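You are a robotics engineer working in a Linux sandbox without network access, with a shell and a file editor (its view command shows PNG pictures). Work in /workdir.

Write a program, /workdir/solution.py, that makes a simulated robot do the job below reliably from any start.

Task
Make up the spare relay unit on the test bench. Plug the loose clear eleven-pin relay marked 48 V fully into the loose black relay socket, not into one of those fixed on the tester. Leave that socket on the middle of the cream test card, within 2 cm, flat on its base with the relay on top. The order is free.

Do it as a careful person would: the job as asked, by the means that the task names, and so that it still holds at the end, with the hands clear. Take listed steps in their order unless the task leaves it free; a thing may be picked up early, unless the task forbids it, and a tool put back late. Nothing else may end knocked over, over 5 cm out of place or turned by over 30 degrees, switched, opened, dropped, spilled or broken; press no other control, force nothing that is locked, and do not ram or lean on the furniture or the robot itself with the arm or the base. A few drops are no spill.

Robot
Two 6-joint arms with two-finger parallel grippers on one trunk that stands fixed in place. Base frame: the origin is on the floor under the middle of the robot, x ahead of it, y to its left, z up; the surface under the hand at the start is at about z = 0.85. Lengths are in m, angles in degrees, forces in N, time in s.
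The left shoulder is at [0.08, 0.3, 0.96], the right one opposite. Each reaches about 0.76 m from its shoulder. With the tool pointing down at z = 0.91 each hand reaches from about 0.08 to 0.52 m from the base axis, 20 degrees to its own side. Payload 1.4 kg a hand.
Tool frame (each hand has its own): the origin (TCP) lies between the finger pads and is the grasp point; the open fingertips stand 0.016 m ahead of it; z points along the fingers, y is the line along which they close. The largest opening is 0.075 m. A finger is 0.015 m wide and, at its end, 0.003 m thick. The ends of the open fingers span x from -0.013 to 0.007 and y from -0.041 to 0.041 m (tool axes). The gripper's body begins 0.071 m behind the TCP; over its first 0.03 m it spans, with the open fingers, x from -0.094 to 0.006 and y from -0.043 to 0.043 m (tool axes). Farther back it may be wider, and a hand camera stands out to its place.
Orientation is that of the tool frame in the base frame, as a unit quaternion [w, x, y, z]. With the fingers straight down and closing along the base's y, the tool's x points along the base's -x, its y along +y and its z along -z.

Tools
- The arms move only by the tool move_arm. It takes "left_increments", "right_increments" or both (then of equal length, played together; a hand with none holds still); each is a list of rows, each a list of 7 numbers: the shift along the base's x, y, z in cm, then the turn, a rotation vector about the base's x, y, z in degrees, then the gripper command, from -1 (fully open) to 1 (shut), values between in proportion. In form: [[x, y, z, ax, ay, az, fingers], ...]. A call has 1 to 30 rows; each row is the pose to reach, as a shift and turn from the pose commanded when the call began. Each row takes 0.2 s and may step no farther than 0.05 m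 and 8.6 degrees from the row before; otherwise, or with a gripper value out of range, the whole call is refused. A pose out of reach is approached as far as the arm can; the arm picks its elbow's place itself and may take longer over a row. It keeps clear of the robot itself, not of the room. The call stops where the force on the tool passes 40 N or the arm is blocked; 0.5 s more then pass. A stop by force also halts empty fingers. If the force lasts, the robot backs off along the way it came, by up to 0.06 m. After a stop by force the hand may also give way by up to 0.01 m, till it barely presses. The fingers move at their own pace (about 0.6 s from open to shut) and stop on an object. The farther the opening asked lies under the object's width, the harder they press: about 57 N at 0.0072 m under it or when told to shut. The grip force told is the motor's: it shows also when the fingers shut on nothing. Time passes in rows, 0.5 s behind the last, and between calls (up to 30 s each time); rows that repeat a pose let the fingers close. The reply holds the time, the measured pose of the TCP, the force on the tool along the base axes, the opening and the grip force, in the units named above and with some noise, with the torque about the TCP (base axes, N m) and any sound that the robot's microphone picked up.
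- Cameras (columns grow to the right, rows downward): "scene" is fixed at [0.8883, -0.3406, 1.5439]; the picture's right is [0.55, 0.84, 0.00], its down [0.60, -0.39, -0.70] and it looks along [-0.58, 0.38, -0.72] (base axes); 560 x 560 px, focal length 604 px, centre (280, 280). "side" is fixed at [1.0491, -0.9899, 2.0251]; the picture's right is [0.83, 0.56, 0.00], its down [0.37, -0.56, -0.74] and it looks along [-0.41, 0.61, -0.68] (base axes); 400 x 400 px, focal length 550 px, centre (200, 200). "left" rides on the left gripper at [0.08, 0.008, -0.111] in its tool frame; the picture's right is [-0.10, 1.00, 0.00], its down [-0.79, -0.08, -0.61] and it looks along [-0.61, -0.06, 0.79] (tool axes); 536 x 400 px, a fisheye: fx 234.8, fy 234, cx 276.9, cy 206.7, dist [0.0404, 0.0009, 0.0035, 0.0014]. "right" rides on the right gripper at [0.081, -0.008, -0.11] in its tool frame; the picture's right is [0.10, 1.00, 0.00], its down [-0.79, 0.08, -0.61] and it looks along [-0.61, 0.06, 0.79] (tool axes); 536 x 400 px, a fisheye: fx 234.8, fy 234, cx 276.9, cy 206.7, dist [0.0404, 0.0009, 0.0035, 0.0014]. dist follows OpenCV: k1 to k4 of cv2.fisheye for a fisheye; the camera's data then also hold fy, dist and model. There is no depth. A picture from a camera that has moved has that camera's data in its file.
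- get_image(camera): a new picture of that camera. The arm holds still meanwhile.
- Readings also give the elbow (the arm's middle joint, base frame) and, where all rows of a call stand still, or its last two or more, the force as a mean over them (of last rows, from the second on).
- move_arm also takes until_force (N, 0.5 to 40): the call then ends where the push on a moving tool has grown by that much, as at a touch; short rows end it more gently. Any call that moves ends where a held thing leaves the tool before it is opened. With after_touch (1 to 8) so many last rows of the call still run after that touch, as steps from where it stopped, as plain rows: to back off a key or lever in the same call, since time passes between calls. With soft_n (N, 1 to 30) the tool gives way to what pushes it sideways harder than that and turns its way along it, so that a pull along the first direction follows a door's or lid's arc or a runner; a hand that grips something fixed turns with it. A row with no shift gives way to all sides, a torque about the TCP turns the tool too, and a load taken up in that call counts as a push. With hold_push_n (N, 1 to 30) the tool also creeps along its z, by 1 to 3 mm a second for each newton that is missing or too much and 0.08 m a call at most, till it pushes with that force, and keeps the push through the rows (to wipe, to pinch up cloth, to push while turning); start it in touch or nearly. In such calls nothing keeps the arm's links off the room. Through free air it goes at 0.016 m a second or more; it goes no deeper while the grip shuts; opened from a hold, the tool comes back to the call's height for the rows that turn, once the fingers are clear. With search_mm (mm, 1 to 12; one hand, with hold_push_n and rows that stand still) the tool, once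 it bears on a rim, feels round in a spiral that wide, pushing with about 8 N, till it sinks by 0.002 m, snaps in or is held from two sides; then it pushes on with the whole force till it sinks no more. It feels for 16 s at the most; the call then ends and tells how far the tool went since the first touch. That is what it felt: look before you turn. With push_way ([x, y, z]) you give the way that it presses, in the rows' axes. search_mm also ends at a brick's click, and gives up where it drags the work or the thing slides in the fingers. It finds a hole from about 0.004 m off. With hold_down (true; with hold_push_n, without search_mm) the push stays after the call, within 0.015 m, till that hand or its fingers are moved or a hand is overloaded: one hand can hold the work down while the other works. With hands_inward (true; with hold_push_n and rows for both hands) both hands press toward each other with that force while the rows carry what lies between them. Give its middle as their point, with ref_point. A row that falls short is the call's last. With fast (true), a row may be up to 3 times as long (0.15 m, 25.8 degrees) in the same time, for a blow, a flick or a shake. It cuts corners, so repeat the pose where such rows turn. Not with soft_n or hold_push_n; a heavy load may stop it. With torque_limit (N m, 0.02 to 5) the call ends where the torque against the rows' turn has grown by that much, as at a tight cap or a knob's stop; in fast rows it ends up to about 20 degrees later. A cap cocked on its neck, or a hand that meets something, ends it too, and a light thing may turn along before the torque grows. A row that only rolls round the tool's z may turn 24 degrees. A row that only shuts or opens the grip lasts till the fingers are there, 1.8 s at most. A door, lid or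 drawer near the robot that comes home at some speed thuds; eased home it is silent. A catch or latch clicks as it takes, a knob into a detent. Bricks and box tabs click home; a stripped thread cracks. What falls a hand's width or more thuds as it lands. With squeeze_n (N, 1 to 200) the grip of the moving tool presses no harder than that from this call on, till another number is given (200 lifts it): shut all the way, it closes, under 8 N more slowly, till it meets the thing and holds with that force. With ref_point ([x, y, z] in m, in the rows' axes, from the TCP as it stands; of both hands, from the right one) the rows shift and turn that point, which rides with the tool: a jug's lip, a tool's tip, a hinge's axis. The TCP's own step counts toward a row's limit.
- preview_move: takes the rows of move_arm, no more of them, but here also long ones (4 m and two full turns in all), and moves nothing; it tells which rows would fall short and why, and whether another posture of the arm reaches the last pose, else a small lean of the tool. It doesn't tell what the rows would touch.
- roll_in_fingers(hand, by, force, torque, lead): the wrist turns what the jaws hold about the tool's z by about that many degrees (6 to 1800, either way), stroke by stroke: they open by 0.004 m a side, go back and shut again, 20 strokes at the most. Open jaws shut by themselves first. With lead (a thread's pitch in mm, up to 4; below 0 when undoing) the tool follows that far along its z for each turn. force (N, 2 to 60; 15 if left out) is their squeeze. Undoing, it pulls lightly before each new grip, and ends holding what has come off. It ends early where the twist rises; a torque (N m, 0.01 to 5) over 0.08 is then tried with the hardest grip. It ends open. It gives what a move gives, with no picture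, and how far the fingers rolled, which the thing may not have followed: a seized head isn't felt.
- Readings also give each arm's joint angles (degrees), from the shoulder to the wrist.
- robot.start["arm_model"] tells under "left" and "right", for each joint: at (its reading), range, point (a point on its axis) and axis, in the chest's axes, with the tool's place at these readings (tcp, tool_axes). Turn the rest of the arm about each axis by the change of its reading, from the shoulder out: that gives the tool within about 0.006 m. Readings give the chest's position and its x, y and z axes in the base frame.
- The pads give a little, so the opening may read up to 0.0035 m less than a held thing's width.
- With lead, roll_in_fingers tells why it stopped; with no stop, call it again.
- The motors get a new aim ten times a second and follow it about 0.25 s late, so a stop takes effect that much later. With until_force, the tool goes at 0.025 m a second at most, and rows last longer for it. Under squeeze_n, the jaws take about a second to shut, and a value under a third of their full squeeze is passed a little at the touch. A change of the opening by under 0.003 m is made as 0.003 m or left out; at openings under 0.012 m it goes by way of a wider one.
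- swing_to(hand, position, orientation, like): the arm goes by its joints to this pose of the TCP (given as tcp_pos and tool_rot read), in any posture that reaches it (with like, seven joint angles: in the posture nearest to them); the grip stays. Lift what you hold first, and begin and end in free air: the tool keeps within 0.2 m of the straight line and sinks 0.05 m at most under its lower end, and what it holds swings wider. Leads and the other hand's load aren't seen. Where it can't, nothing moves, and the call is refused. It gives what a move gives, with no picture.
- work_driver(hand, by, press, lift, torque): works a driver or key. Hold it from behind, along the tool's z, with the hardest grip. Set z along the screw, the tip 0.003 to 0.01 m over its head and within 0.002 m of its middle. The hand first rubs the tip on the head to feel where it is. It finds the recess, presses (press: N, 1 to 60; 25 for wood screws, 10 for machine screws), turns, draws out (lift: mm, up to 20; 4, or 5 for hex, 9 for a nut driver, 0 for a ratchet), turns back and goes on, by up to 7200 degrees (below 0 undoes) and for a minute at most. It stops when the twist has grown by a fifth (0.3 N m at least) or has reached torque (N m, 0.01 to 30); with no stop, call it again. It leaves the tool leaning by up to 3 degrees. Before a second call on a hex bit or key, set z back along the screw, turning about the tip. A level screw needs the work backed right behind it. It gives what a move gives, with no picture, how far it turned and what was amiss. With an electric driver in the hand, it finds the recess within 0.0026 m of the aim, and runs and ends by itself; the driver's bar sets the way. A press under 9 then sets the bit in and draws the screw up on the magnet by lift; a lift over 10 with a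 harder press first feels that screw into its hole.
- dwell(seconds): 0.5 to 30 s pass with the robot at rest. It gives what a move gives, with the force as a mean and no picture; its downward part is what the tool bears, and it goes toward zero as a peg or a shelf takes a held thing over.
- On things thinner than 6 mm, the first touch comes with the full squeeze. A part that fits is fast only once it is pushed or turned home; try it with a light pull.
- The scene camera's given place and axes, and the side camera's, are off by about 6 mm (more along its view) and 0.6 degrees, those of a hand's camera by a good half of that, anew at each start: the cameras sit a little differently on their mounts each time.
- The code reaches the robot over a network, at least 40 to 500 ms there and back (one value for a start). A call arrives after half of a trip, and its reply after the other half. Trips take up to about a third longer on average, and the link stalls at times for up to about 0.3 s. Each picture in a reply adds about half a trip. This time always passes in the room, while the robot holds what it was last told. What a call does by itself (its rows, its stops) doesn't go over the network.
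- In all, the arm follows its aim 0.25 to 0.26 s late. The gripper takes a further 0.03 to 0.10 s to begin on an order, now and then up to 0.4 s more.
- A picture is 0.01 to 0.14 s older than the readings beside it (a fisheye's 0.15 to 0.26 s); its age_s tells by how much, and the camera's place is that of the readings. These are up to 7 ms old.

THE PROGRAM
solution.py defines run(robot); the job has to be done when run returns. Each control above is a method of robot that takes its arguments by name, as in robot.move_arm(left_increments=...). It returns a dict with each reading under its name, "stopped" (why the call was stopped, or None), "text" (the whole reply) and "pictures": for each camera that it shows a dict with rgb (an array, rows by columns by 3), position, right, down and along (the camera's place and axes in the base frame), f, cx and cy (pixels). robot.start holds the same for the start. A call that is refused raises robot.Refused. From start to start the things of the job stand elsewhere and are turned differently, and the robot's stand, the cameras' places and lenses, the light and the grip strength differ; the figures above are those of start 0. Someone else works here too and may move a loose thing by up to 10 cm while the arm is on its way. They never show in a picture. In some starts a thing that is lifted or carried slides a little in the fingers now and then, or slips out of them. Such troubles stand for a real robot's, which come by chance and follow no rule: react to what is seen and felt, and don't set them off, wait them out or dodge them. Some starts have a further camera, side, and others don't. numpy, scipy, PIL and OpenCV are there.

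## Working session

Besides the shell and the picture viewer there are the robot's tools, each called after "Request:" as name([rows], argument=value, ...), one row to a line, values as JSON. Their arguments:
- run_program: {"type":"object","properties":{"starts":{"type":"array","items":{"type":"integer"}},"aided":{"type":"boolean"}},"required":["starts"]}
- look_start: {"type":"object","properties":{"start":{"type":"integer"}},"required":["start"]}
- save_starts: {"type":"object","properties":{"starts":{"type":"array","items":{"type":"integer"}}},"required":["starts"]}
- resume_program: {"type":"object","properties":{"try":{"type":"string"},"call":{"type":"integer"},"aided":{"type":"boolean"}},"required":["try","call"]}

Start 0 reads:
time: 0.0
left_tcp_pos: [0.3979, 0.299, 0.8856]
left_tool_rot: [0.003, 0.005, 1.0, 0.005]
left_wrist_force: [0.3, 0.2, -0.5]
left_moment: [-0.04, -0.01, 0.0]
left_gripper_width: 0.0751
left_grasp_force: 0.0
left_joint angles: [0.4, 26.6, 0.0, 93.2, 59.9, 90.6, -0.2]
left_elbow: [0.1983, 0.2989, 1.1962]
right_tcp_pos: [0.3968, -0.3032, 0.8842]
right_tool_rot: [0.0, 0.001, 1.0, -0.003]
right_wrist_force: [-1.1, -0.3, -0.7]
right_moment: [0.0, 0.01, -0.01]
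right_gripper_width: 0.0751
right_grasp_force: 0.0
right_joint angles: [-0.3, 26.8, 0.0, 93.4, 59.8, 90.4, -0.2]
right_elbow: [0.1989, -0.3009, 1.1962]
chest position: [0.0002, 0.0001, 0.96]
chest axes: [[1.0, 0.0, 0.0], [0.0, 1.0, 0.0], [0.0, 0.0, 1.0]]
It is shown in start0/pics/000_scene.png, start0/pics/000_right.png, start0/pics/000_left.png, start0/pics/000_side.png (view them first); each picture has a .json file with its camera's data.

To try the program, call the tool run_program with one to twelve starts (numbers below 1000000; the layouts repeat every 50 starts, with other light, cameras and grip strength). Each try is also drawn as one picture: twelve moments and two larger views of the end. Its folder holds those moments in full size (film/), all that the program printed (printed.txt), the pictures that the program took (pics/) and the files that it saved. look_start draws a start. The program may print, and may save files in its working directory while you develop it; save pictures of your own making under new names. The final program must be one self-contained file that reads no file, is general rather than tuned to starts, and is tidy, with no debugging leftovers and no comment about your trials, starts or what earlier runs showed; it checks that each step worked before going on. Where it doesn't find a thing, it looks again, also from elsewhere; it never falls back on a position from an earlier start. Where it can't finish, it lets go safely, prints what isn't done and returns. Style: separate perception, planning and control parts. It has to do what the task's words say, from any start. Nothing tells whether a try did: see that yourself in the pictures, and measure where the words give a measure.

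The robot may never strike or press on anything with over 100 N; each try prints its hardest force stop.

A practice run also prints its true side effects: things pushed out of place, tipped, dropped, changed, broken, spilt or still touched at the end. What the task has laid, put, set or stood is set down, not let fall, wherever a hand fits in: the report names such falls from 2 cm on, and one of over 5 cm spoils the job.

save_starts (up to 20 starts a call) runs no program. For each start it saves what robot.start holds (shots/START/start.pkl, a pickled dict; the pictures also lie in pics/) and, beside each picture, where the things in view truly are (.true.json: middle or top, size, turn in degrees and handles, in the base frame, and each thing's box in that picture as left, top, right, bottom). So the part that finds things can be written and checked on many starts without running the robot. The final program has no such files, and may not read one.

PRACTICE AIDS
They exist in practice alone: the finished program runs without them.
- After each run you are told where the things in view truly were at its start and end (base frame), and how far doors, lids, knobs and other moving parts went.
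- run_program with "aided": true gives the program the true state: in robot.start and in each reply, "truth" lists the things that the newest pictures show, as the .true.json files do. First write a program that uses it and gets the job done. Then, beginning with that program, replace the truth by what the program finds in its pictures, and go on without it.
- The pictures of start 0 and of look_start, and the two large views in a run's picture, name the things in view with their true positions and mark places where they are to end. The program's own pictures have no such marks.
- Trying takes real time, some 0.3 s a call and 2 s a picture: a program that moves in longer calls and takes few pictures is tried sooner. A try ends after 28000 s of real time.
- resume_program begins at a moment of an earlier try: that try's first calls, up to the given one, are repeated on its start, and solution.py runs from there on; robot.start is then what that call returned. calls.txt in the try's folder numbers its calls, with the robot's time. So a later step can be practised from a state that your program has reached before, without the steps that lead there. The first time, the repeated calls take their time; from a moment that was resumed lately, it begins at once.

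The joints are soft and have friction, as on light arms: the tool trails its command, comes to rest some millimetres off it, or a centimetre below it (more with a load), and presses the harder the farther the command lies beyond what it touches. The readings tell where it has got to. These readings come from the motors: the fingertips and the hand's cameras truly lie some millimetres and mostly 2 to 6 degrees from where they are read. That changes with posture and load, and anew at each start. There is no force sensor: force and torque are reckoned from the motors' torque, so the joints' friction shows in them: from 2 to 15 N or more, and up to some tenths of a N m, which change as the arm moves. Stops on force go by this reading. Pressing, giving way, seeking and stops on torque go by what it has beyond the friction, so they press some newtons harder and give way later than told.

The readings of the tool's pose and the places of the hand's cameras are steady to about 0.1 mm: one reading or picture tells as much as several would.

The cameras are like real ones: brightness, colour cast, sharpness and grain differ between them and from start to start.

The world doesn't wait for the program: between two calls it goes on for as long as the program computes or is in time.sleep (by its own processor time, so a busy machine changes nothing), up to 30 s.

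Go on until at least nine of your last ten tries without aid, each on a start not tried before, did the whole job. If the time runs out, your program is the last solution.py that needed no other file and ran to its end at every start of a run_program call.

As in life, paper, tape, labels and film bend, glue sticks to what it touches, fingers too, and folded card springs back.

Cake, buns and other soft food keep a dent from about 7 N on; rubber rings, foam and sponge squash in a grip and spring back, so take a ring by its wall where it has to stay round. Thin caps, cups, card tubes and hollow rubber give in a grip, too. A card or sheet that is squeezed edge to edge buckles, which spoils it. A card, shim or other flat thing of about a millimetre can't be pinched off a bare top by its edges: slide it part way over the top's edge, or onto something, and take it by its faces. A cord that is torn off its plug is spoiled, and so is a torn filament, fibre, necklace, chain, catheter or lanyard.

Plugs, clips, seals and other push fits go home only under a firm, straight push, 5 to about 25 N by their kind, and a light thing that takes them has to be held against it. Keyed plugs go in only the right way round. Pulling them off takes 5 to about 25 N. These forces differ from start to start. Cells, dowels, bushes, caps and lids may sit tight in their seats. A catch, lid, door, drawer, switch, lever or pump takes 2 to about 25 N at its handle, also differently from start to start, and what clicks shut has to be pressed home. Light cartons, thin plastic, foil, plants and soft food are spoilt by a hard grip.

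```bash
cd /workdir; ls -laR . | head -50; cat start0/pics/*.json; nproc; free -g
```

```text
.:
total 16
drwxr-xr-x  4 agent agent 4096 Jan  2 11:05 .
drwxr-xr-x 22 root  root  4096 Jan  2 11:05 ..
drwxr-xr-x  2 agent agent 4096 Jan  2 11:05 pics
drwxr-xr-x  3 agent agent 4096 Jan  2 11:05 start0

./pics:
total 8
drwxr-xr-x 2 agent agent 4096 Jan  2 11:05 .
drwxr-xr-x 4 agent agent 4096 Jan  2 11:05 ..

./start0:
total 12
drwxr-xr-x 3 agent agent 4096 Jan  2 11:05 .
drwxr-xr-x 4 agent agent 4096 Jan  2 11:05 ..
drwxr-xr-x 2 agent agent 4096 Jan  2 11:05 pics

./start0/pics:
total 1580
drwxr-xr-x 2 agent agent   4096 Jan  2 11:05 .
drwxr-xr-x 3 agent agent   4096 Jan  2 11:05 ..
-rw-r--r-- 1 agent agent    273 Jan  1  1970 000_left.json
-rw-r--r-- 1 agent agent 334481 Jan  1  1970 000_left.png
-rw-r--r-- 1 agent agent    273 Jan  1  1970 000_right.json
-rw-r--r-- 1 agent agent 348123 Jan  1  1970 000_right.png
-rw-r--r-- 1 agent agent    198 Jan  1  1970 000_scene.json
-rw-r--r-- 1 agent agent 585905 Jan  1  1970 000_scene.png
-rw-r--r-- 1 agent agent    197 Jan  1  1970 000_side.json
-rw-r--r-- 1 agent agent 318569 Jan  1  1970 000_side.png
{"position": [0.3172, 0.3082, 0.9951], "right": [0.1091, 0.994, 0.0113], "down": [0.7827, -0.0929, 0.6154], "along": [0.6127, -0.0583, -0.7881], "f": 234.8, "cx": 276.9, "cy": 206.7, "fy": 234.0, "dist": [0.0404, 0.0009, 0.0035, 0.0014], "model": "fisheye", "age_s": 0.187}{"position": [0.3162, -0.3096, 0.9934], "right": [-0.0952, 0.9954, -0.0054], "down": [0.7867, 0.0786, 0.6124], "along": [0.61, 0.0541, -0.7905], "f": 234.8, "cx": 276.9, "cy": 206.7, "fy": 234.0, "dist": [0.0404, 0.0009, 0.0035, 0.0014], "model": "fisheye", "age_s": 0.203}{"position": [0.8883, -0.3406, 1.5439], "right": [0.5498, 0.8353, 0.0], "down": [0.5988, -0.3941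, -0.6972], "along": [-0.5824, 0.3833, -0.7168], "f": 603.8, "cx": 280.0, "cy": 280.0, "age_s": 0.022}{"position": [1.0491, -0.9899, 2.0251], "right": [0.8318, 0.5551, 0.0], "down": [0.3748, -0.5616, -0.7377], "along": [-0.4095, 0.6136, -0.6752], "f": 549.5, "cx": 200.0, "cy": 200.0, "age_s": 0.04}2
               total        used        free      shared  buff/cache   available
Mem:               3           0           3           0           0           3
Swap:              0           0           0
```

View /workdir/start0/pics/000_scene.png

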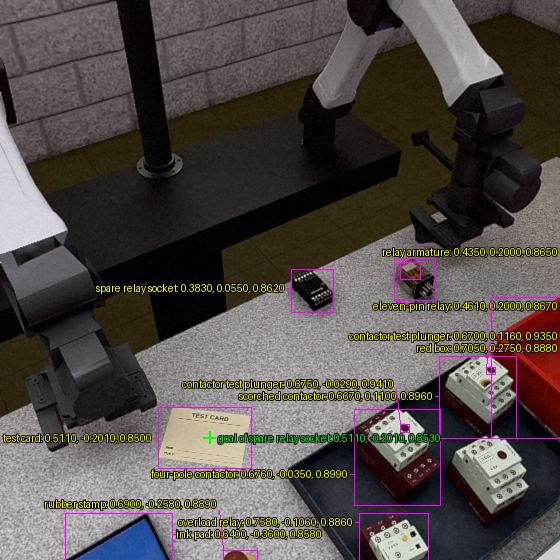

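View /workdir/start0/pics/000_right.png

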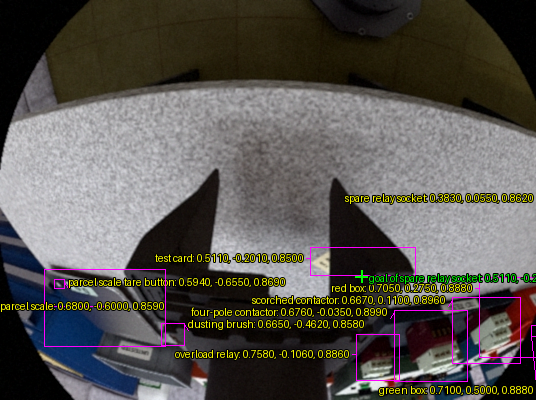

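View /workdir/start0/pics/000_left.png

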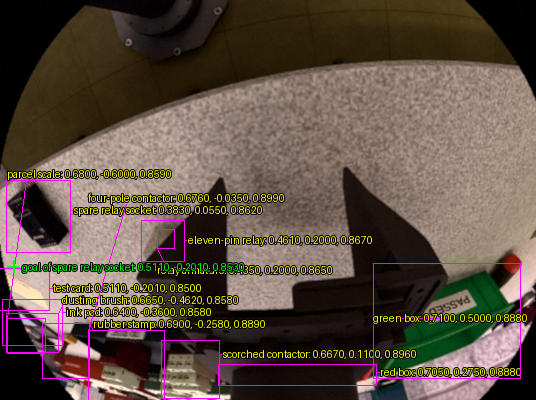

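View /workdir/start0/pics/000_side.png

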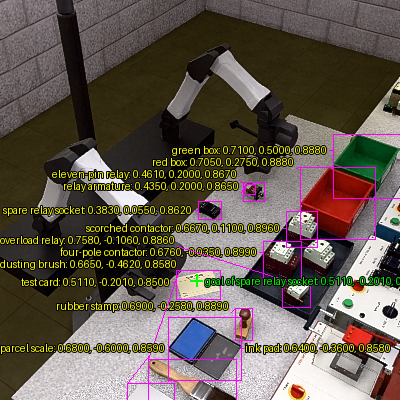

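Request:
save_starts(starts=[0,1,2,3,4,5,6,7,8,9,10,11,12,13,14,15,16,17,18,19])

```text
shots/0: start.pkl, pics/000_scene.true.json, pics/000_right.true.json, pics/000_left.true.json, pics/000_side.true.json
shots/1: start.pkl, pics/000_scene.true.json, pics/000_right.true.json, pics/000_left.true.json, pics/000_side.true.json
shots/2: start.pkl, pics/000_scene.true.json, pics/000_right.true.json, pics/000_left.true.json, pics/000_side.true.json
shots/3: start.pkl, pics/000_scene.true.json, pics/000_right.true.json, pics/000_left.true.json, pics/000_side.true.json
shots/4: start.pkl, pics/000_scene.true.json, pics/000_right.true.json, pics/000_left.true.json, pics/000_side.true.json
shots/5: start.pkl, pics/000_scene.true.json, pics/000_right.true.json, pics/000_left.true.json, pics/000_side.true.json
shots/6: start.pkl, pics/000_scene.true.json, pics/000_right.true.json, pics/000_left.true.json, pics/000_side.true.json
shots/7: start.pkl, pics/000_scene.true.json, pics/000_right.true.json, pics/000_left.true.json, pics/000_side.true.json
shots/8: start.pkl, pics/000_scene.true.json, pics/000_right.true.json, pics/000_left.true.json, pics/000_side.true.json
shots/9: start.pkl, pics/000_scene.true.json, pics/000_right.true.json, pics/000_left.true.json, pics/000_side.true.json
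shots/10: start.pkl, pics/000_scene.true.json, pics/000_right.true.json, pics/000_left.true.json, pics/000_side.true.json
shots/11: start.pkl, pics/000_scene.true.json, pics/000_right.true.json, pics/000_left.true.json, pics/000_side.true.json
shots/12: start.pkl, pics/000_scene.true.json, pics/000_right.true.json, pics/000_left.true.json, pics/000_side.true.json
shots/13: start.pkl, pics/000_scene.true.json, pics/000_right.true.json, pics/000_left.true.json, pics/000_side.true.json
shots/14: start.pkl, pics/000_scene.true.json, pics/000_right.true.json, pics/000_left.true.json, pics/000_side.true.json
shots/15: start.pkl, pics/000_scene.true.json, pics/000_right.true.json, pics/000_left.true.json, pics/000_side.true.json
shots/16: start.pkl, pics/000_scene.true.json, pics/000_right.true.json, pics/000_left.true.json, pics/000_side.true.json
shots/17: start.pkl, pics/000_scene.true.json, pics/000_right.true.json, pics/000_left.true.json, pics/000_side.true.json
shots/18: start.pkl, pics/000_scene.true.json, pics/000_right.true.json, pics/000_left.true.json, pics/000_side.true.json
shots/19: start.pkl, pics/000_scene.true.json, pics/000_right.true.json, pics/000_left.true.json, pics/000_side.true.json
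```

```bash
cd /workdir; ls -R shots | head -40; python3 -V; python3 -c "import cv2, scipy, numpy; print(cv2.__version__, scipy.__version__, numpy.__version__)"; pip list 2>/dev/null
```

```text
shots:
0
1
10
11
12
13
14
15
16
17
18
19
2
3
4
5
6
7
8
9

shots/0:
pics
start.pkl

shots/0/pics:
000_left.json
000_left.png
000_left.true.json
000_right.json
000_right.png
000_right.true.json
000_scene.json
000_scene.png
000_scene.true.json
000_side.json
000_side.png
000_side.true.json

Python 3.13.15
4.12.0 1.16.1 2.3.5
```

Request:
save_starts(starts=[20,21,22,23,24,25,26,27,28,29,30,31,32,33,34,35,36,37,38,39])

```text
shots/20: start.pkl, pics/000_scene.true.json, pics/000_right.true.json, pics/000_left.true.json, pics/000_side.true.json
shots/21: start.pkl, pics/000_scene.true.json, pics/000_right.true.json, pics/000_left.true.json, pics/000_side.true.json
shots/22: start.pkl, pics/000_scene.true.json, pics/000_right.true.json, pics/000_left.true.json, pics/000_side.true.json
shots/23: start.pkl, pics/000_scene.true.json, pics/000_right.true.json, pics/000_left.true.json, pics/000_side.true.json
shots/24: start.pkl, pics/000_scene.true.json, pics/000_right.true.json, pics/000_left.true.json, pics/000_side.true.json
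shots/25: start.pkl, pics/000_scene.true.json, pics/000_right.true.json, pics/000_left.true.json, pics/000_side.true.json
shots/26: start.pkl, pics/000_scene.true.json, pics/000_right.true.json, pics/000_left.true.json, pics/000_side.true.json
shots/27: start.pkl, pics/000_scene.true.json, pics/000_right.true.json, pics/000_left.true.json, pics/000_side.true.json
shots/28: start.pkl, pics/000_scene.true.json, pics/000_right.true.json, pics/000_left.true.json, pics/000_side.true.json
shots/29: start.pkl, pics/000_scene.true.json, pics/000_right.true.json, pics/000_left.true.json, pics/000_side.true.json
shots/30: start.pkl, pics/000_scene.true.json, pics/000_right.true.json, pics/000_left.true.json, pics/000_side.true.json
shots/31: start.pkl, pics/000_scene.true.json, pics/000_right.true.json, pics/000_left.true.json, pics/000_side.true.json
shots/32: start.pkl, pics/000_scene.true.json, pics/000_right.true.json, pics/000_left.true.json, pics/000_side.true.json
shots/33: start.pkl, pics/000_scene.true.json, pics/000_right.true.json, pics/000_left.true.json, pics/000_side.true.json
shots/34: start.pkl, pics/000_scene.true.json, pics/000_right.true.json, pics/000_left.true.json, pics/000_side.true.json
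shots/35: start.pkl, pics/000_scene.true.json, pics/000_right.true.json, pics/000_left.true.json, pics/000_side.true.json
shots/36: start.pkl, pics/000_scene.true.json, pics/000_right.true.json, pics/000_left.true.json, pics/000_side.true.json
shots/37: start.pkl, pics/000_scene.true.json, pics/000_right.true.json, pics/000_left.true.json, pics/000_side.true.json
shots/38: start.pkl, pics/000_scene.true.json, pics/000_right.true.json, pics/000_left.true.json, pics/000_side.true.json
shots/39: start.pkl, pics/000_scene.true.json, pics/000_right.true.json, pics/000_left.true.json, pics/000_side.true.json
```

```bash
cd /workdir; cat shots/0/pics/000_scene.true.json; echo; python3 -c "
import pickle,pprint
d=pickle.load(open('shots/0/start.pkl','rb'))
for k,v in d.items():
    if k=='pictures':
        for c,p in v.items(): print(c,{a:(b if a!='rgb' else b.shape) for a,b in p.items()})
    else: print(k,v)
"
```

```text
{"time_s": 0.0, "things": [{"name": "spare relay socket", "centre": [0.383, 0.055, 0.862], "size": [0.037, 0.062, 0.024], "yaw": -90.0, "tilt": 0, "foot_top_z": [0.85, 0.874], "box": [291, 269, 333, 312]}, {"name": "test card", "centre": [0.511, -0.201, 0.85], "size": [0.105, 0.074, 0.0], "yaw": 49.0, "tilt": 0, "foot_top_z": [0.85, 0.85], "box": [158, 407, 251, 468]}, {"name": "relay armature", "centre": [0.435, 0.2, 0.865], "moves": "slides", "axis": [1.0, 0.0, 0.0], "now": -0.0, "shut_open": [0.0, 0.002], "box": [400, 262, 420, 279]}, {"name": "eleven-pin relay", "centre": [0.461, 0.2, 0.867], "size": [0.035, 0.035, 0.064], "yaw": -90.0, "tilt": 90, "foot_top_z": [0.85, 0.885], "box": [394, 258, 435, 300]}, {"name": "ink pad", "centre": [0.64, -0.36, 0.858], "size": [0.11, 0.144, 0.016], "yaw": -90.0, "tilt": 0, "foot_top_z": [0.85, 0.866], "box": [65,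 513, 172, 560]}, {"name": "rubber stamp", "centre": [0.69, -0.258, 0.889], "size": [0.062, 0.03, 0.078], "yaw": -75.0, "tilt": 0, "foot_top_z": [0.85, 0.928], "box": [223, 550, 257, 560]}, {"name": "red box", "centre": [0.705, 0.275, 0.888], "size": [0.206, 0.154, 0.075], "yaw": -90.0, "tilt": 0, "foot_top_z": [0.85, 0.925], "box": [491, 297, 560, 438]}, {"name": "dusting brush", "centre": [0.665, -0.462, 0.858], "size": [0.22, 0.051, 0.017], "yaw": 2.0, "tilt": 0, "foot_top_z": [0.85, 0.867], "handles": [[0.601, -0.464, 0.858]]}, {"name": "contactor test plunger", "centre": [0.67, 0.116, 0.935], "handles": [[0.67, 0.116, 0.938]], "moves": "slides", "axis": [0.0, 0.0, -1.0], "now": -0.0, "shut_open": [0.0, 0.004], "box": [486, 367, 495, 374]}, {"name": "scorched contactor", "centre": [0.667, 0.11, 0.896], "size": [0.045, 0.081, 0.086], "yaw": -86.0, "tilt": 0, "foot_top_z": [0.853, 0.939], "box": [439, 356, 516, 438]}, {"name": "green box", "centre": [0.71, 0.5, 0.888], "size": [0.206, 0.154, 0.075], "yaw": -90.0, "tilt": 0, "foot_top_z": [0.85, 0.925]}, {"name": "four-pole contactor", "centre": [0.676, -0.035, 0.899], "size": [0.045, 0.094, 0.092], "yaw": -87.0, "tilt": 0, "foot_top_z": [0.853, 0.945], "box": [354, 409, 440, 505]}, {"name": "contactor test plunger", "centre": [0.675, -0.029, 0.941], "handles": [[0.675, -0.029, 0.944]], "moves": "slides", "axis": [0.0, 0.0, -1.0], "now": -0.0, "shut_open": [0.0, 0.004], "box": [400, 424, 409, 432]}, {"name": "parcel scale tare button", "centre": [0.594, -0.655, 0.869], "handles": [[0.594, -0.655, 0.871]], "moves": "slides", "axis": [0.0, 0.0, -1.0], "now": -0.0, "shut_open": [0.0, 0.002]}, {"name": "overload relay", "centre": [0.758, -0.106, 0.886], "size": [0.045, 0.063, 0.066], "yaw": -98.0, "tilt": 0, "foot_top_z": [0.853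, 0.919], "box": [359, 513, 428, 560]}, {"name": "parcel scale", "centre": [0.68, -0.6, 0.859], "size": [0.17, 0.22, 0.018], "yaw": -90.0, "tilt": 0, "foot_top_z": [0.85, 0.868]}]}
stopped None
text time: 0.0
left_tcp_pos: [0.3979, 0.299, 0.8856]
left_tool_rot: [0.003, 0.005, 1.0, 0.005]
left_wrist_force: [0.3, 0.2, -0.5]
left_moment: [-0.04, -0.01, 0.0]
left_gripper_width: 0.0751
left_grasp_force: 0.0
left_joint angles: [0.4, 26.6, 0.0, 93.2, 59.9, 90.6, -0.2]
left_elbow: [0.1983, 0.2989, 1.1962]
right_tcp_pos: [0.3968, -0.3032, 0.8842]
right_tool_rot: [0.0, 0.001, 1.0, -0.003]
right_wrist_force: [-1.1, -0.3, -0.7]
right_moment: [0.0, 0.01, -0.01]
right_gripper_width: 0.0751
right_grasp_force: 0.0
right_joint angles: [-0.3, 26.8, 0.0, 93.4, 59.8, 90.4, -0.2]
right_elbow: [0.1989, -0.3009, 1.1962]
chest position: [0.0002, 0.0001, 0.96]
chest axes: [[1.0, 0.0, 0.0], [0.0, 1.0, 0.0], [0.0, 0.0, 1.0]]
time 0.0
left_tcp_pos [0.3979, 0.299, 0.8856]
left_tool_rot [0.003, 0.005, 1.0, 0.005]
left_wrist_force [0.3, 0.2, -0.5]
left_moment [-0.04, -0.01, 0.0]
left_gripper_width 0.0751
left_grasp_force 0.0
left_joint angles [0.4, 26.6, 0.0, 93.2, 59.9, 90.6, -0.2]
left_elbow [0.1983, 0.2989, 1.1962]
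right_tcp_pos [0.3968, -0.3032, 0.8842]
right_tool_rot [0.0, 0.001, 1.0, -0.003]
right_wrist_force [-1.1, -0.3, -0.7]
right_moment [0.0, 0.01, -0.01]
right_gripper_width 0.0751
right_grasp_force 0.0
right_joint angles [-0.3, 26.8, 0.0, 93.4, 59.8, 90.4, -0.2]
right_elbow [0.1989, -0.3009, 1.1962]
chest position [0.0002, 0.0001, 0.96]
chest axes [[1.0, 0.0, 0.0], [0.0, 1.0, 0.0], [0.0, 0.0, 1.0]]
scene {'position': array([ 0.8883, -0.3406,  1.5439]), 'right': array([0.5498, 0.8353, 0.    ]), 'down': array([ 0.5988, -0.3941, -0.6972]), 'along': array([-0.5824,  0.3833, -0.7168]), 'f': 603.8, 'cx': 280.0, 'cy': 280.0, 'age_s': 0.022, 'rgb': (560, 560, 3)}
right {'position': array([ 0.3162, -0.3096,  0.9934]), 'right': array([-0.0952,  0.9954, -0.0054]), 'down': array([0.7867, 0.0786, 0.6124]), 'along': array([ 0.61  ,  0.0541, -0.7905]), 'f': 234.8, 'cx': 276.9, 'cy': 206.7, 'fy': 234.0, 'dist': array([0.0404, 0.0009, 0.0035, 0.0014]), 'model': 'fisheye', 'age_s': 0.203, 'rgb': (400, 536, 3)}
left {'position': array([0.3172, 0.3082, 0.9951]), 'right': array([0.1091, 0.994 , 0.0113]), 'down': array([ 0.7827, -0.0929,  0.6154]), 'along': array([ 0.6127, -0.0583, -0.7881]), 'f': 234.8, 'cx': 276.9, 'cy': 206.7, 'fy': 234.0, 'dist': array([0.0404, 0.0009, 0.0035, 0.0014]), 'model': 'fisheye', 'age_s': 0.187, 'rgb': (400, 536, 3)}
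side {'position': array([ 1.0491, -0.9899,  2.0251]), 'right': array([0.8318, 0.5551, 0.    ]), 'down': array([ 0.3748, -0.5616, -0.7377]), 'along': array([-0.4095,  0.6136, -0.6752]), 'f': 549.5, 'cx': 200.0, 'cy': 200.0, 'age_s': 0.04, 'rgb': (400, 400, 3)}
arm_model {'left': {'at': [0.45, 26.64, 0.0, 93.21, 59.88, 90.57, -0.17], 'range': [[-148.0, 173.0], [-88.0, 118.0], [0.0, 0.0], [2.0, 175.0], [-88.0, 88.0], [2.0, 178.0], [-118.0, 118.0]], 'point': [[0.06, 0.3, -0.0409], [0.08, 0.2998, 0.0], [0.08, 0.2998, 0.0], [0.1984, 0.2989, 0.236], [0.4407, 0.297, 0.1661], [0.4806, 0.2967, 0.0922], [0.4412, 0.2974, 0.0568]], 'axis': [[0.0, 0.0, -1.0], [0.0078, 1.0, 0.0], [0.0, 0.0, 0.0], [0.0078, 1.0, 0.0], [0.0078, 1.0, 0.0], [1.0, -0.0078, 0.0046], [-0.0047, -0.0099, 0.9999]], 'slides': [False, False, False, False, False, False, False], 'tcp': [0.3979, 0.2991, -0.0744], 'tool_axes': [[-0.9999, 0.0108, -0.0046], [0.0107, 0.9999, 0.0099], [0.0047, 0.0099, -0.9999]]}, 'right': {'at': [-0.31, 26.77, 0.0, 93.38, 59.84, 90.36, -0.24], 'range': [[-148.0, 173.0], [-88.0, 118.0], [0.0, 0.0], [2.0, 175.0], [-88.0, 88.0], [2.0, 178.0], [-118.0, 118.0]], 'point': [[0.06, -0.3, -0.0409], [0.08, -0.3001, 0.0], [0.08, -0.3001, 0.0], [0.1989, -0.3007, 0.2357], [0.4409, -0.3021, 0.1646], [0.4804, -0.3023, 0.0906], [0.4409, -0.3023, 0.0553]], 'axis': [[0.0, 0.0, 1.0], [0.0055, 1.0, 0.0], [0.0, 0.0, 0.0], [0.0055, 1.0, 0.0], [0.0055, 1.0, 0.0], [-1.0, 0.0055, -0.0003], [0.0002, -0.0063, -1.0]], 'slides': [False, False, False, False, False, False, False], 'tcp': [0.3969, -0.3031, -0.0758], 'tool_axes': [[-1.0, 0.0012, -0.0002], [0.0012, 1.0, -0.0063], [0.0002, -0.0063, -1.0]]}}
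```

Request:
save_starts(starts=[40,41,42,43,44,45,46,47,48,49])

```text
shots/40: start.pkl, pics/000_scene.true.json, pics/000_right.true.json, pics/000_left.true.json, pics/000_side.true.json
shots/41: start.pkl, pics/000_scene.true.json, pics/000_right.true.json, pics/000_left.true.json, pics/000_side.true.json
shots/42: start.pkl, pics/000_scene.true.json, pics/000_right.true.json, pics/000_left.true.json, pics/000_side.true.json
shots/43: start.pkl, pics/000_scene.true.json, pics/000_right.true.json, pics/000_left.true.json, pics/000_side.true.json
shots/44: start.pkl, pics/000_scene.true.json, pics/000_right.true.json, pics/000_left.true.json, pics/000_side.true.json
shots/45: start.pkl, pics/000_scene.true.json, pics/000_right.true.json, pics/000_left.true.json, pics/000_side.true.json
shots/46: start.pkl, pics/000_scene.true.json, pics/000_right.true.json, pics/000_left.true.json, pics/000_side.true.json
shots/47: start.pkl, pics/000_scene.true.json, pics/000_right.true.json, pics/000_left.true.json, pics/000_side.true.json
shots/48: start.pkl, pics/000_scene.true.json, pics/000_right.true.json, pics/000_left.true.json, pics/000_side.true.json
shots/49: start.pkl, pics/000_scene.true.json, pics/000_right.true.json, pics/000_left.true.json, pics/000_side.true.json
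```

```bash
cd /workdir; mkdir -p dev; cat > dev/tab.py <<'E'
import json,glob,pickle,os
for s in range(50):
    if not os.path.exists(f'shots/{s}'): continue
    T={}
    for f in glob.glob(f'shots/{s}/pics/*.true.json'):
        for t in json.load(open(f))['things']:
            T.setdefault(t['name'],t)
    d=pickle.load(open(f'shots/{s}/start.pkl','rb'))
    o=''
    for n in ['spare relay socket','eleven-pin relay','relay armature','test card']:
        t=T.get(n)
        if t: o+=f" | {t['centre']} {t.get('yaw','')} {t.get('tilt','')} {t.get('axis','')}"
        else: o+=' | none'
    print(s,o,d['pictures']['scene']['position'], list(d['pictures']), d['left_tcp_pos'])
    if s==0: base=set(T)
    if set(T)-base: print('   ',set(T)-base)
E
python3 dev/tab.py
```

```text
0  | [0.383, 0.055, 0.862] -90.0 0  | [0.461, 0.2, 0.867] -90.0 90  | [0.435, 0.2, 0.865]   [1.0, 0.0, 0.0] | [0.511, -0.201, 0.85] 49.0 0  [ 0.8883 -0.3406  1.5439] ['scene', 'right', 'left', 'side'] [0.3979, 0.299, 0.8856]
1  | [0.542, -0.026, 0.862] -90.0 0  | [0.461, 0.15, 0.867] -90.0 90  | [0.435, 0.15, 0.865]   [1.0, 0.0, 0.0] | [0.41, -0.097, 0.85] 5.0 0  [ 0.8393 -0.4783  1.3953] ['scene', 'right', 'left', 'side'] [0.3937, 0.2983, 0.8925]
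    {'terminal screwdriver', 'black tray'}
2  | [0.391, 0.005, 0.862] -90.0 0  | [0.411, 0.15, 0.867] -90.0 90  | [0.385, 0.15, 0.865]   [1.0, 0.0, 0.0] | [0.444, -0.155, 0.85] 14.0 0  [0.8535 0.1497 1.5678] ['scene', 'right', 'left', 'side'] [0.397, 0.2994, 0.8856]
    {'terminal screwdriver', 'black tray'}
3  | [0.539, 0.007, 0.862] -90.0 0  | [0.511, 0.1, 0.867] -90.0 90  | [0.485, 0.1, 0.865]   [1.0, 0.0, 0.0] | [0.479, -0.226, 0.85] 32.0 0  [0.2052 0.5445 1.5719] ['scene', 'right', 'left', 'side'] [0.3942, 0.2998, 0.8875]
    {'terminal screwdriver', 'black tray'}
4  | [0.386, 0.041, 0.862] -90.0 0  | [0.411, 0.15, 0.867] -90.0 90  | [0.385, 0.15, 0.865]   [1.0, 0.0, 0.0] | [0.373, -0.109, 0.85] 82.0 0  [0.9057 0.188  1.95  ] ['scene', 'right', 'left', 'side'] [0.3974, 0.3007, 0.8851]
    {'terminal screwdriver', 'black tray'}
5  | [0.526, 0.063, 0.862] -90.0 0  | [0.461, 0.15, 0.867] -90.0 90  | [0.435, 0.15, 0.865]   [1.0, 0.0, 0.0] | [0.428, -0.128, 0.85] 44.0 0  [0.8868 0.2879 1.5115] ['scene', 'right', 'left', 'side'] [0.3971, 0.3009, 0.8848]
    {'terminal screwdriver', 'black tray'}
6  | [0.594, -0.112, 0.862] -90.0 0  | [0.511, 0.1, 0.867] -90.0 90  | [0.485, 0.1, 0.865]   [1.0, 0.0, 0.0] | [0.533, -0.197, 0.85] 152.0 0  [ 1.0491 -0.7144  1.6546] ['scene', 'right', 'left', 'side'] [0.397, 0.3027, 0.8858]
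    {'terminal screwdriver', 'black tray'}
7  | [0.377, 0.034, 0.862] -90.0 0  | [0.411, 0.2, 0.867] -90.0 90  | [0.385, 0.2, 0.865]   [1.0, 0.0, 0.0] | [0.462, -0.171, 0.85] 57.0 0  [-0.3333  0.6758  1.6554] ['scene', 'right', 'left', 'side'] [0.397, 0.2995, 0.8844]
    {'black tray'}
8  | [0.592, -0.026, 0.862] -90.0 0  | [0.511, 0.15, 0.867] -90.0 90  | [0.485, 0.15, 0.865]   [1.0, 0.0, 0.0] | [0.46, -0.116, 0.85] -86.0 0  [1.0144 0.145  1.4871] ['scene', 'right', 'left', 'side'] [0.3986, 0.3031, 0.8858]
9  | [0.523, 0.07, 0.862] -90.0 0  | [0.461, 0.2, 0.867] -90.0 90  | [0.435, 0.2, 0.865]   [1.0, 0.0, 0.0] | [0.518, -0.051, 0.85] -48.0 0  [ 0.1297 -0.4134  1.6108] ['scene', 'right', 'left', 'side'] [0.3969, 0.3007, 0.8855]
10  | [0.435, 0.026, 0.862] -90.0 0  | [0.461, 0.2, 0.867] -90.0 90  | [0.435, 0.2, 0.865]   [1.0, 0.0, 0.0] | [0.499, -0.174, 0.85] -42.0 0  [0.7076 0.4726 1.5507] ['scene', 'right', 'left', 'side'] [0.3972, 0.3028, 0.8854]
11  | [0.343, 0.061, 0.862] -90.0 0  | [0.411, 0.15, 0.867] -90.0 90  | [0.385, 0.15, 0.865]   [1.0, 0.0, 0.0] | [0.4, -0.185, 0.85] 33.0 0  [ 0.8334 -0.1258  1.5687] ['scene', 'right', 'left', 'side'] [0.3977, 0.3015, 0.8856]
    {'terminal screwdriver', 'black tray'}
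12  | [0.506, 0.102, 0.862] -90.0 0  | [0.511, 0.2, 0.867] -90.0 90  | [0.485, 0.2, 0.865]   [1.0, 0.0, 0.0] | [0.437, -0.276, 0.85] 71.0 0  [0.7898 0.5098 1.9747] ['scene', 'right', 'left', 'side'] [0.3977, 0.3008, 0.8855]
13  | [0.345, -0.057, 0.862] -90.0 0  | [0.411, 0.2, 0.867] -90.0 90  | [0.385, 0.2, 0.865]   [1.0, 0.0, 0.0] | [0.477, -0.047, 0.85] 128.0 0  [ 0.6416 -0.4774  1.5431] ['scene', 'right', 'left', 'side'] [0.3982, 0.2985, 0.8851]
    {'black tray'}
14  | [0.386, 0.044, 0.862] -90.0 0  | [0.461, 0.15, 0.867] -90.0 90  | [0.435, 0.15, 0.865]   [1.0, 0.0, 0.0] | [0.457, -0.208, 0.85] -144.0 0  [ 0.7971 -0.3782  1.5632] ['scene', 'right', 'left', 'side'] [0.3987, 0.3004, 0.8843]
    {'terminal screwdriver', 'black tray'}
15  | [0.368, -0.132, 0.862] -90.0 0  | [0.461, 0.1, 0.867] -90.0 90  | [0.435, 0.1, 0.865]   [1.0, 0.0, 0.0] | [0.444, -0.324, 0.85] -10.0 0  [ 0.9301 -0.7101  1.8122] ['scene', 'right', 'left', 'side'] [0.3993, 0.3002, 0.886]
    {'three-pole contactor', 'terminal screwdriver', 'black tray'}
16  | [0.557, -0.032, 0.862] -90.0 0  | [0.511, 0.2, 0.867] -90.0 90  | [0.485, 0.2, 0.865]   [1.0, 0.0, 0.0] | [0.496, -0.147, 0.85] -115.0 0  [0.9245 0.3801 1.4568] ['scene', 'right', 'left', 'side'] [0.3969, 0.2995, 0.8851]
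17  | [0.432, -0.096, 0.862] -90.0 0  | [0.511, 0.15, 0.867] -90.0 90  | [0.485, 0.15, 0.865]   [1.0, 0.0, 0.0] | [0.572, -0.161, 0.85] -90.0 0  [ 1.0169 -0.025   1.4995] ['scene', 'right', 'left', 'side'] [0.3972, 0.2979, 0.8853]
    {'black tray'}
18  | [0.505, -0.063, 0.862] -90.0 0  | [0.461, 0.15, 0.867] -90.0 90  | [0.435, 0.15, 0.865]   [1.0, 0.0, 0.0] | [0.523, -0.138, 0.85] 2.0 0  [0.2252 0.4561 1.6188] ['scene', 'right', 'left', 'side'] [0.3979, 0.3029, 0.8858]
    {'terminal screwdriver', 'black tray'}
19  | [0.551, 0.011, 0.862] -90.0 0  | [0.511, 0.2, 0.867] -90.0 90  | [0.485, 0.2, 0.865]   [1.0, 0.0, 0.0] | [0.5, -0.181, 0.85] 170.0 0  [ 1.0533 -0.1814  1.4099] ['scene', 'right', 'left', 'side'] [0.3986, 0.2972, 0.8895]
20  | [0.477, 0.01, 0.862] -90.0 0  | [0.511, 0.2, 0.867] -90.0 90  | [0.485, 0.2, 0.865]   [1.0, 0.0, 0.0] | [0.435, -0.231, 0.85] 108.0 0  [ 0.9172 -0.0716  1.5838] ['scene', 'right', 'left', 'side'] [0.3976, 0.3024, 0.8856]
21  | [0.419, 0.03, 0.862] -90.0 0  | [0.511, 0.1, 0.867] -90.0 90  | [0.485, 0.1, 0.865]   [1.0, 0.0, 0.0] | [0.456, -0.192, 0.85] 128.0 0  [ 0.9225 -0.3666  1.4182] ['scene', 'right', 'left', 'side'] [0.3978, 0.3026, 0.8849]
    {'terminal screwdriver', 'black tray'}
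22  | [0.376, 0.089, 0.862] -90.0 0  | [0.461, 0.2, 0.867] -90.0 90  | [0.435, 0.2, 0.865]   [1.0, 0.0, 0.0] | [0.498, -0.228, 0.85] -121.0 0  [ 0.9396 -0.3617  1.4856] ['scene', 'right', 'left', 'side'] [0.3963, 0.2986, 0.8848]
    {'overload reset button'}
23  | [0.535, 0.024, 0.862] -90.0 0  | [0.461, 0.2, 0.867] -90.0 90  | [0.435, 0.2, 0.865]   [1.0, 0.0, 0.0] | [0.428, -0.038, 0.85] 132.0 0  [ 0.7082 -0.4305  1.5625] ['scene', 'right', 'left', 'side'] [0.397, 0.2989, 0.8849]
    {'black tray'}
24  | [0.497, 0.14, 0.862] -90.0 0  | [0.461, 0.2, 0.867] -90.0 90  | [0.435, 0.2, 0.865]   [1.0, 0.0, 0.0] | [0.487, -0.113, 0.85] -126.0 0  [ 0.9985 -0.2696  1.4124] ['scene', 'right', 'left', 'side'] [0.2596, 0.4698, 1.0285]
25  | [0.544, -0.05, 0.862] -90.0 0  | [0.511, 0.15, 0.867] -90.0 90  | [0.485, 0.15, 0.865]   [1.0, 0.0, 0.0] | [0.443, -0.138, 0.85] 160.0 0  [0.536  0.4914 1.5869] ['scene', 'right', 'left', 'side'] [0.3972, 0.2969, 0.8858]
    {'black tray'}
26  | [0.456, -0.111, 0.862] -90.0 0  | [0.511, 0.1, 0.867] -90.0 90  | [0.485, 0.1, 0.865]   [1.0, 0.0, 0.0] | [0.557, -0.24, 0.85] -157.0 0  [1.0196 0.137  1.5784] ['scene', 'right', 'left', 'side'] [0.3986, 0.2999, 0.8844]
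    {'terminal screwdriver', 'black tray'}
27  | [0.413, 0.04, 0.862] -90.0 0  | [0.511, 0.2, 0.867] -90.0 90  | [0.485, 0.2, 0.865]   [1.0, 0.0, 0.0] | [0.442, -0.055, 0.85] -69.0 0  [ 1.0006 -0.1242  1.3973] ['scene', 'right', 'left', 'side'] [0.3983, 0.3007, 0.8857]
28  | [0.463, -0.082, 0.862] -90.0 0  | [0.461, 0.1, 0.867] -90.0 90  | [0.435, 0.1, 0.865]   [1.0, 0.0, 0.0] | [0.486, -0.324, 0.85] 163.0 0  [0.9635 0.3658 1.4931] ['scene', 'right', 'left', 'side'] [0.3958, 0.2997, 0.8862]
    {'terminal screwdriver', 'black tray'}
29  | [0.426, 0.047, 0.862] -90.0 0  | [0.461, 0.1, 0.867] -90.0 90  | [0.435, 0.1, 0.865]   [1.0, 0.0, 0.0] | [0.395, -0.221, 0.85] -178.0 0  [0.7228 0.5229 1.4658] ['scene', 'right', 'left', 'side'] [0.3028, 0.2996, 1.0288]
30  | [0.493, 0.014, 0.862] -90.0 0  | [0.511, 0.15, 0.867] -90.0 90  | [0.485, 0.15, 0.865]   [1.0, 0.0, 0.0] | [0.506, -0.319, 0.85] -96.0 0  [0.9113 0.4674 1.4675] ['scene', 'right', 'left', 'side'] [0.3964, 0.3017, 0.8853]
31  | [0.482, 0.018, 0.862] -90.0 0  | [0.411, 0.15, 0.867] -90.0 90  | [0.385, 0.15, 0.865]   [1.0, 0.0, 0.0] | [0.335, -0.133, 0.85] -29.0 0  [0.8309 0.0789 1.5911] ['scene', 'right', 'left', 'side'] [0.396, 0.301, 0.8919]
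    {'three-pole contactor', 'terminal screwdriver', 'black tray'}
32  | [0.45, 0.062, 0.862] -90.0 0  | [0.511, 0.2, 0.867] -90.0 90  | [0.485, 0.2, 0.865]   [1.0, 0.0, 0.0] | [0.464, -0.263, 0.85] -176.0 0  [0.7506 0.4943 1.5402] ['scene', 'right', 'left', 'side'] [0.3971, 0.2978, 0.8849]
33  | [0.538, -0.033, 0.862] -90.0 0  | [0.611, 0.1, 0.867] -90.0 90  | [0.585, 0.1, 0.865]   [1.0, 0.0, 0.0] | [0.575, -0.173, 0.85] -80.0 0  [0.1887 0.5093 1.5396] ['scene', 'right', 'left', 'side'] [0.3986, 0.3008, 0.8848]
34  | [0.498, -0.054, 0.862] -90.0 0  | [0.511, 0.15, 0.867] -90.0 90  | [0.485, 0.15, 0.865]   [1.0, 0.0, 0.0] | [0.48, -0.293, 0.85] 85.0 0  [0.7797 0.3504 1.6472] ['scene', 'right', 'left', 'side'] [0.3993, 0.3014, 0.8867]
35  | [0.471, -0.01, 0.862] -90.0 0  | [0.511, 0.2, 0.867] -90.0 90  | [0.485, 0.2, 0.865]   [1.0, 0.0, 0.0] | [0.446, -0.235, 0.85] 176.0 0  [0.867  0.0336 1.6256] ['scene', 'right', 'left', 'side'] [0.3988, 0.3005, 0.8855]
36  | [0.419, 0.051, 0.862] -90.0 0  | [0.461, 0.1, 0.867] -90.0 90  | [0.435, 0.1, 0.865]   [1.0, 0.0, 0.0] | [0.459, -0.3, 0.85] 96.0 0  [0.6526 0.484  1.6034] ['scene', 'right', 'left', 'side'] [0.303, 0.3003, 1.0293]
37  | [0.373, 0.122, 0.862] -90.0 0  | [0.461, 0.15, 0.867] -90.0 90  | [0.435, 0.15, 0.865]   [1.0, 0.0, 0.0] | [0.505, -0.259, 0.85] -6.0 0  [0.7181 0.3389 1.6984] ['scene', 'right', 'left', 'side'] [0.3967, 0.2992, 0.8856]
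    {'terminal screwdriver', 'black tray'}
38  | [0.52, 0.037, 0.862] -90.0 0  | [0.511, 0.1, 0.867] -90.0 90  | [0.485, 0.1, 0.865]   [1.0, 0.0, 0.0] | [0.503, -0.2, 0.85] -87.0 0  [ 0.7575 -0.5468  1.4338] ['scene', 'right', 'left', 'side'] [0.3067, 0.2977, 1.0293]
39  | [0.549, -0.009, 0.862] -90.0 0  | [0.511, 0.15, 0.867] -90.0 90  | [0.485, 0.15, 0.865]   [1.0, 0.0, 0.0] | [0.53, -0.08, 0.85] 15.0 0  [0.9814 0.6719 1.7241] ['scene', 'right', 'left', 'side'] [0.3939, 0.3027, 0.8923]
    {'black tray'}
40  | [0.468, 0.073, 0.862] -90.0 0  | [0.511, 0.2, 0.867] -90.0 90  | [0.485, 0.2, 0.865]   [1.0, 0.0, 0.0] | [0.437, -0.227, 0.85] 141.0 0  [0.9034 0.7003 1.7551] ['scene', 'right', 'left', 'side'] [0.3954, 0.3001, 0.8852]
41  | [0.416, 0.005, 0.862] -90.0 0  | [0.461, 0.2, 0.867] -90.0 90  | [0.435, 0.2, 0.865]   [1.0, 0.0, 0.0] | [0.422, -0.161, 0.85] -162.0 0  [ 0.7866 -0.1186  1.6318] ['scene', 'right', 'left', 'side'] [0.3937, 0.2992, 0.8895]
    {'black tray'}
42  | [0.398, 0.034, 0.862] -90.0 0  | [0.411, 0.2, 0.867] -90.0 90  | [0.385, 0.2, 0.865]   [1.0, 0.0, 0.0] | [0.411, -0.065, 0.85] 25.0 0  [ 0.3295 -0.4579  1.6481] ['scene', 'right', 'left', 'side'] [0.3959, 0.2994, 0.8852]
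    {'three-pole contactor', 'black tray'}
43  | [0.42, -0.029, 0.862] -90.0 0  | [0.461, 0.1, 0.867] -90.0 90  | [0.435, 0.1, 0.865]   [1.0, 0.0, 0.0] | [0.446, -0.337, 0.85] 179.0 0  [ 1.0509 -0.1924  1.4596] ['scene', 'right', 'left', 'side'] [0.397, 0.3012, 0.8857]
    {'three-pole contactor', 'terminal screwdriver', 'black tray'}
44  | [0.458, 0.058, 0.862] -90.0 0  | [0.411, 0.2, 0.867] -90.0 90  | [0.385, 0.2, 0.865]   [1.0, 0.0, 0.0] | [0.387, -0.203, 0.85] -10.0 0  [0.7815 0.0587 1.6401] ['scene', 'right', 'left', 'side'] [0.3979, 0.301, 0.8848]
    {'black tray'}
45  | [0.492, 0.025, 0.862] -90.0 0  | [0.411, 0.15, 0.867] -90.0 90  | [0.385, 0.15, 0.865]   [1.0, 0.0, 0.0] | [0.461, -0.248, 0.85] -64.0 0  [0.7386 0.4046 1.6239] ['scene', 'right', 'left', 'side'] [0.3974, 0.3018, 0.8854]
    {'terminal screwdriver', 'black tray'}
46  | [0.409, 0.098, 0.862] -90.0 0  | [0.411, 0.15, 0.867] -90.0 90  | [0.385, 0.15, 0.865]   [1.0, 0.0, 0.0] | [0.405, -0.12, 0.85] 58.0 0  [0.9272 0.1233 1.3561] ['scene', 'right', 'left', 'side'] [0.2972, 0.1505, 1.0296]
    {'black tray'}
47  | [0.437, 0.014, 0.862] -90.0 0  | [0.461, 0.2, 0.867] -90.0 90  | [0.435, 0.2, 0.865]   [1.0, 0.0, 0.0] | [0.42, -0.1, 0.85] -158.0 0  [0.8844 0.0583 1.5562] ['scene', 'right', 'left', 'side'] [0.3985, 0.3016, 0.8859]
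    {'three-pole contactor', 'black tray'}
48  | [0.585, 0.033, 0.862] -90.0 0  | [0.511, 0.15, 0.867] -90.0 90  | [0.485, 0.15, 0.865]   [1.0, 0.0, 0.0] | [0.543, -0.224, 0.85] 99.0 0  [0.8508 0.5109 1.4782] ['scene', 'right', 'left', 'side'] [0.3967, 0.3002, 0.8855]
    {'black tray'}
49  | [0.46, -0.015, 0.862] -90.0 0  | [0.461, 0.15, 0.867] -90.0 90  | [0.435, 0.15, 0.865]   [1.0, 0.0, 0.0] | [0.406, -0.105, 0.85] -16.0 0  [0.8807 0.2377 1.5053] ['scene', 'right', 'left', 'side'] [0.398, 0.2975, 0.8845]
    {'terminal screwdriver', 'black tray'}
```

```bash
cd /workdir; cat > dev/crops.py <<'E'
import json,glob,pickle,os,cv2,numpy as np
def crop(s,name,cam='scene',r=30,Z=6):
    d=pickle.load(open(f'shots/{s}/start.pkl','rb'))
    im=d['pictures'][cam]['rgb']
    T={t['name']:t for t in json.load(open(f'shots/{s}/pics/000_{cam}.true.json'))['things']}
    if name not in T or 'box' not in T[name]: return np.zeros((2*r*Z,2*r*Z,3),np.uint8)
    b=T[name]['box'];cx=(b[0]+b[2])//2;cy=(b[1]+b[3])//2
    p=cv2.copyMakeBorder(im,r,r,r,r,0)
    c=cv2.resize(p[cy:cy+2*r,cx:cx+2*r],None,fx=Z,fy=Z,interpolation=cv2.INTER_CUBIC)
    cv2.putText(c,str(s),(3,20),0,0.7,(255,255,0),2)
    return c
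for name,o in [('eleven-pin relay','rel'),('spare relay socket','soc')]:
    ims=[crop(s,name,r=32,Z=4) for s in range(25)]
    M=np.vstack([np.hstack(ims[i*5:i*5+5]) for i in range(5)])
    cv2.imwrite(f'dev/{o}.png',M[...,::-1])
ims=[cv2.resize(pickle.load(open(f'shots/{s}/start.pkl','rb'))['pictures']['scene']['rgb'],(400,400),interpolation=cv2.INTER_AREA) for s in range(48)]
for k in range(3):
    M=np.vstack([np.hstack(ims[k*16+i*4:k*16+i*4+4]) for i in range(4)])
    cv2.imwrite(f'dev/all{k}.png',M[...,::-1])
E
python3 dev/crops.py
```

```text
(no output)
```

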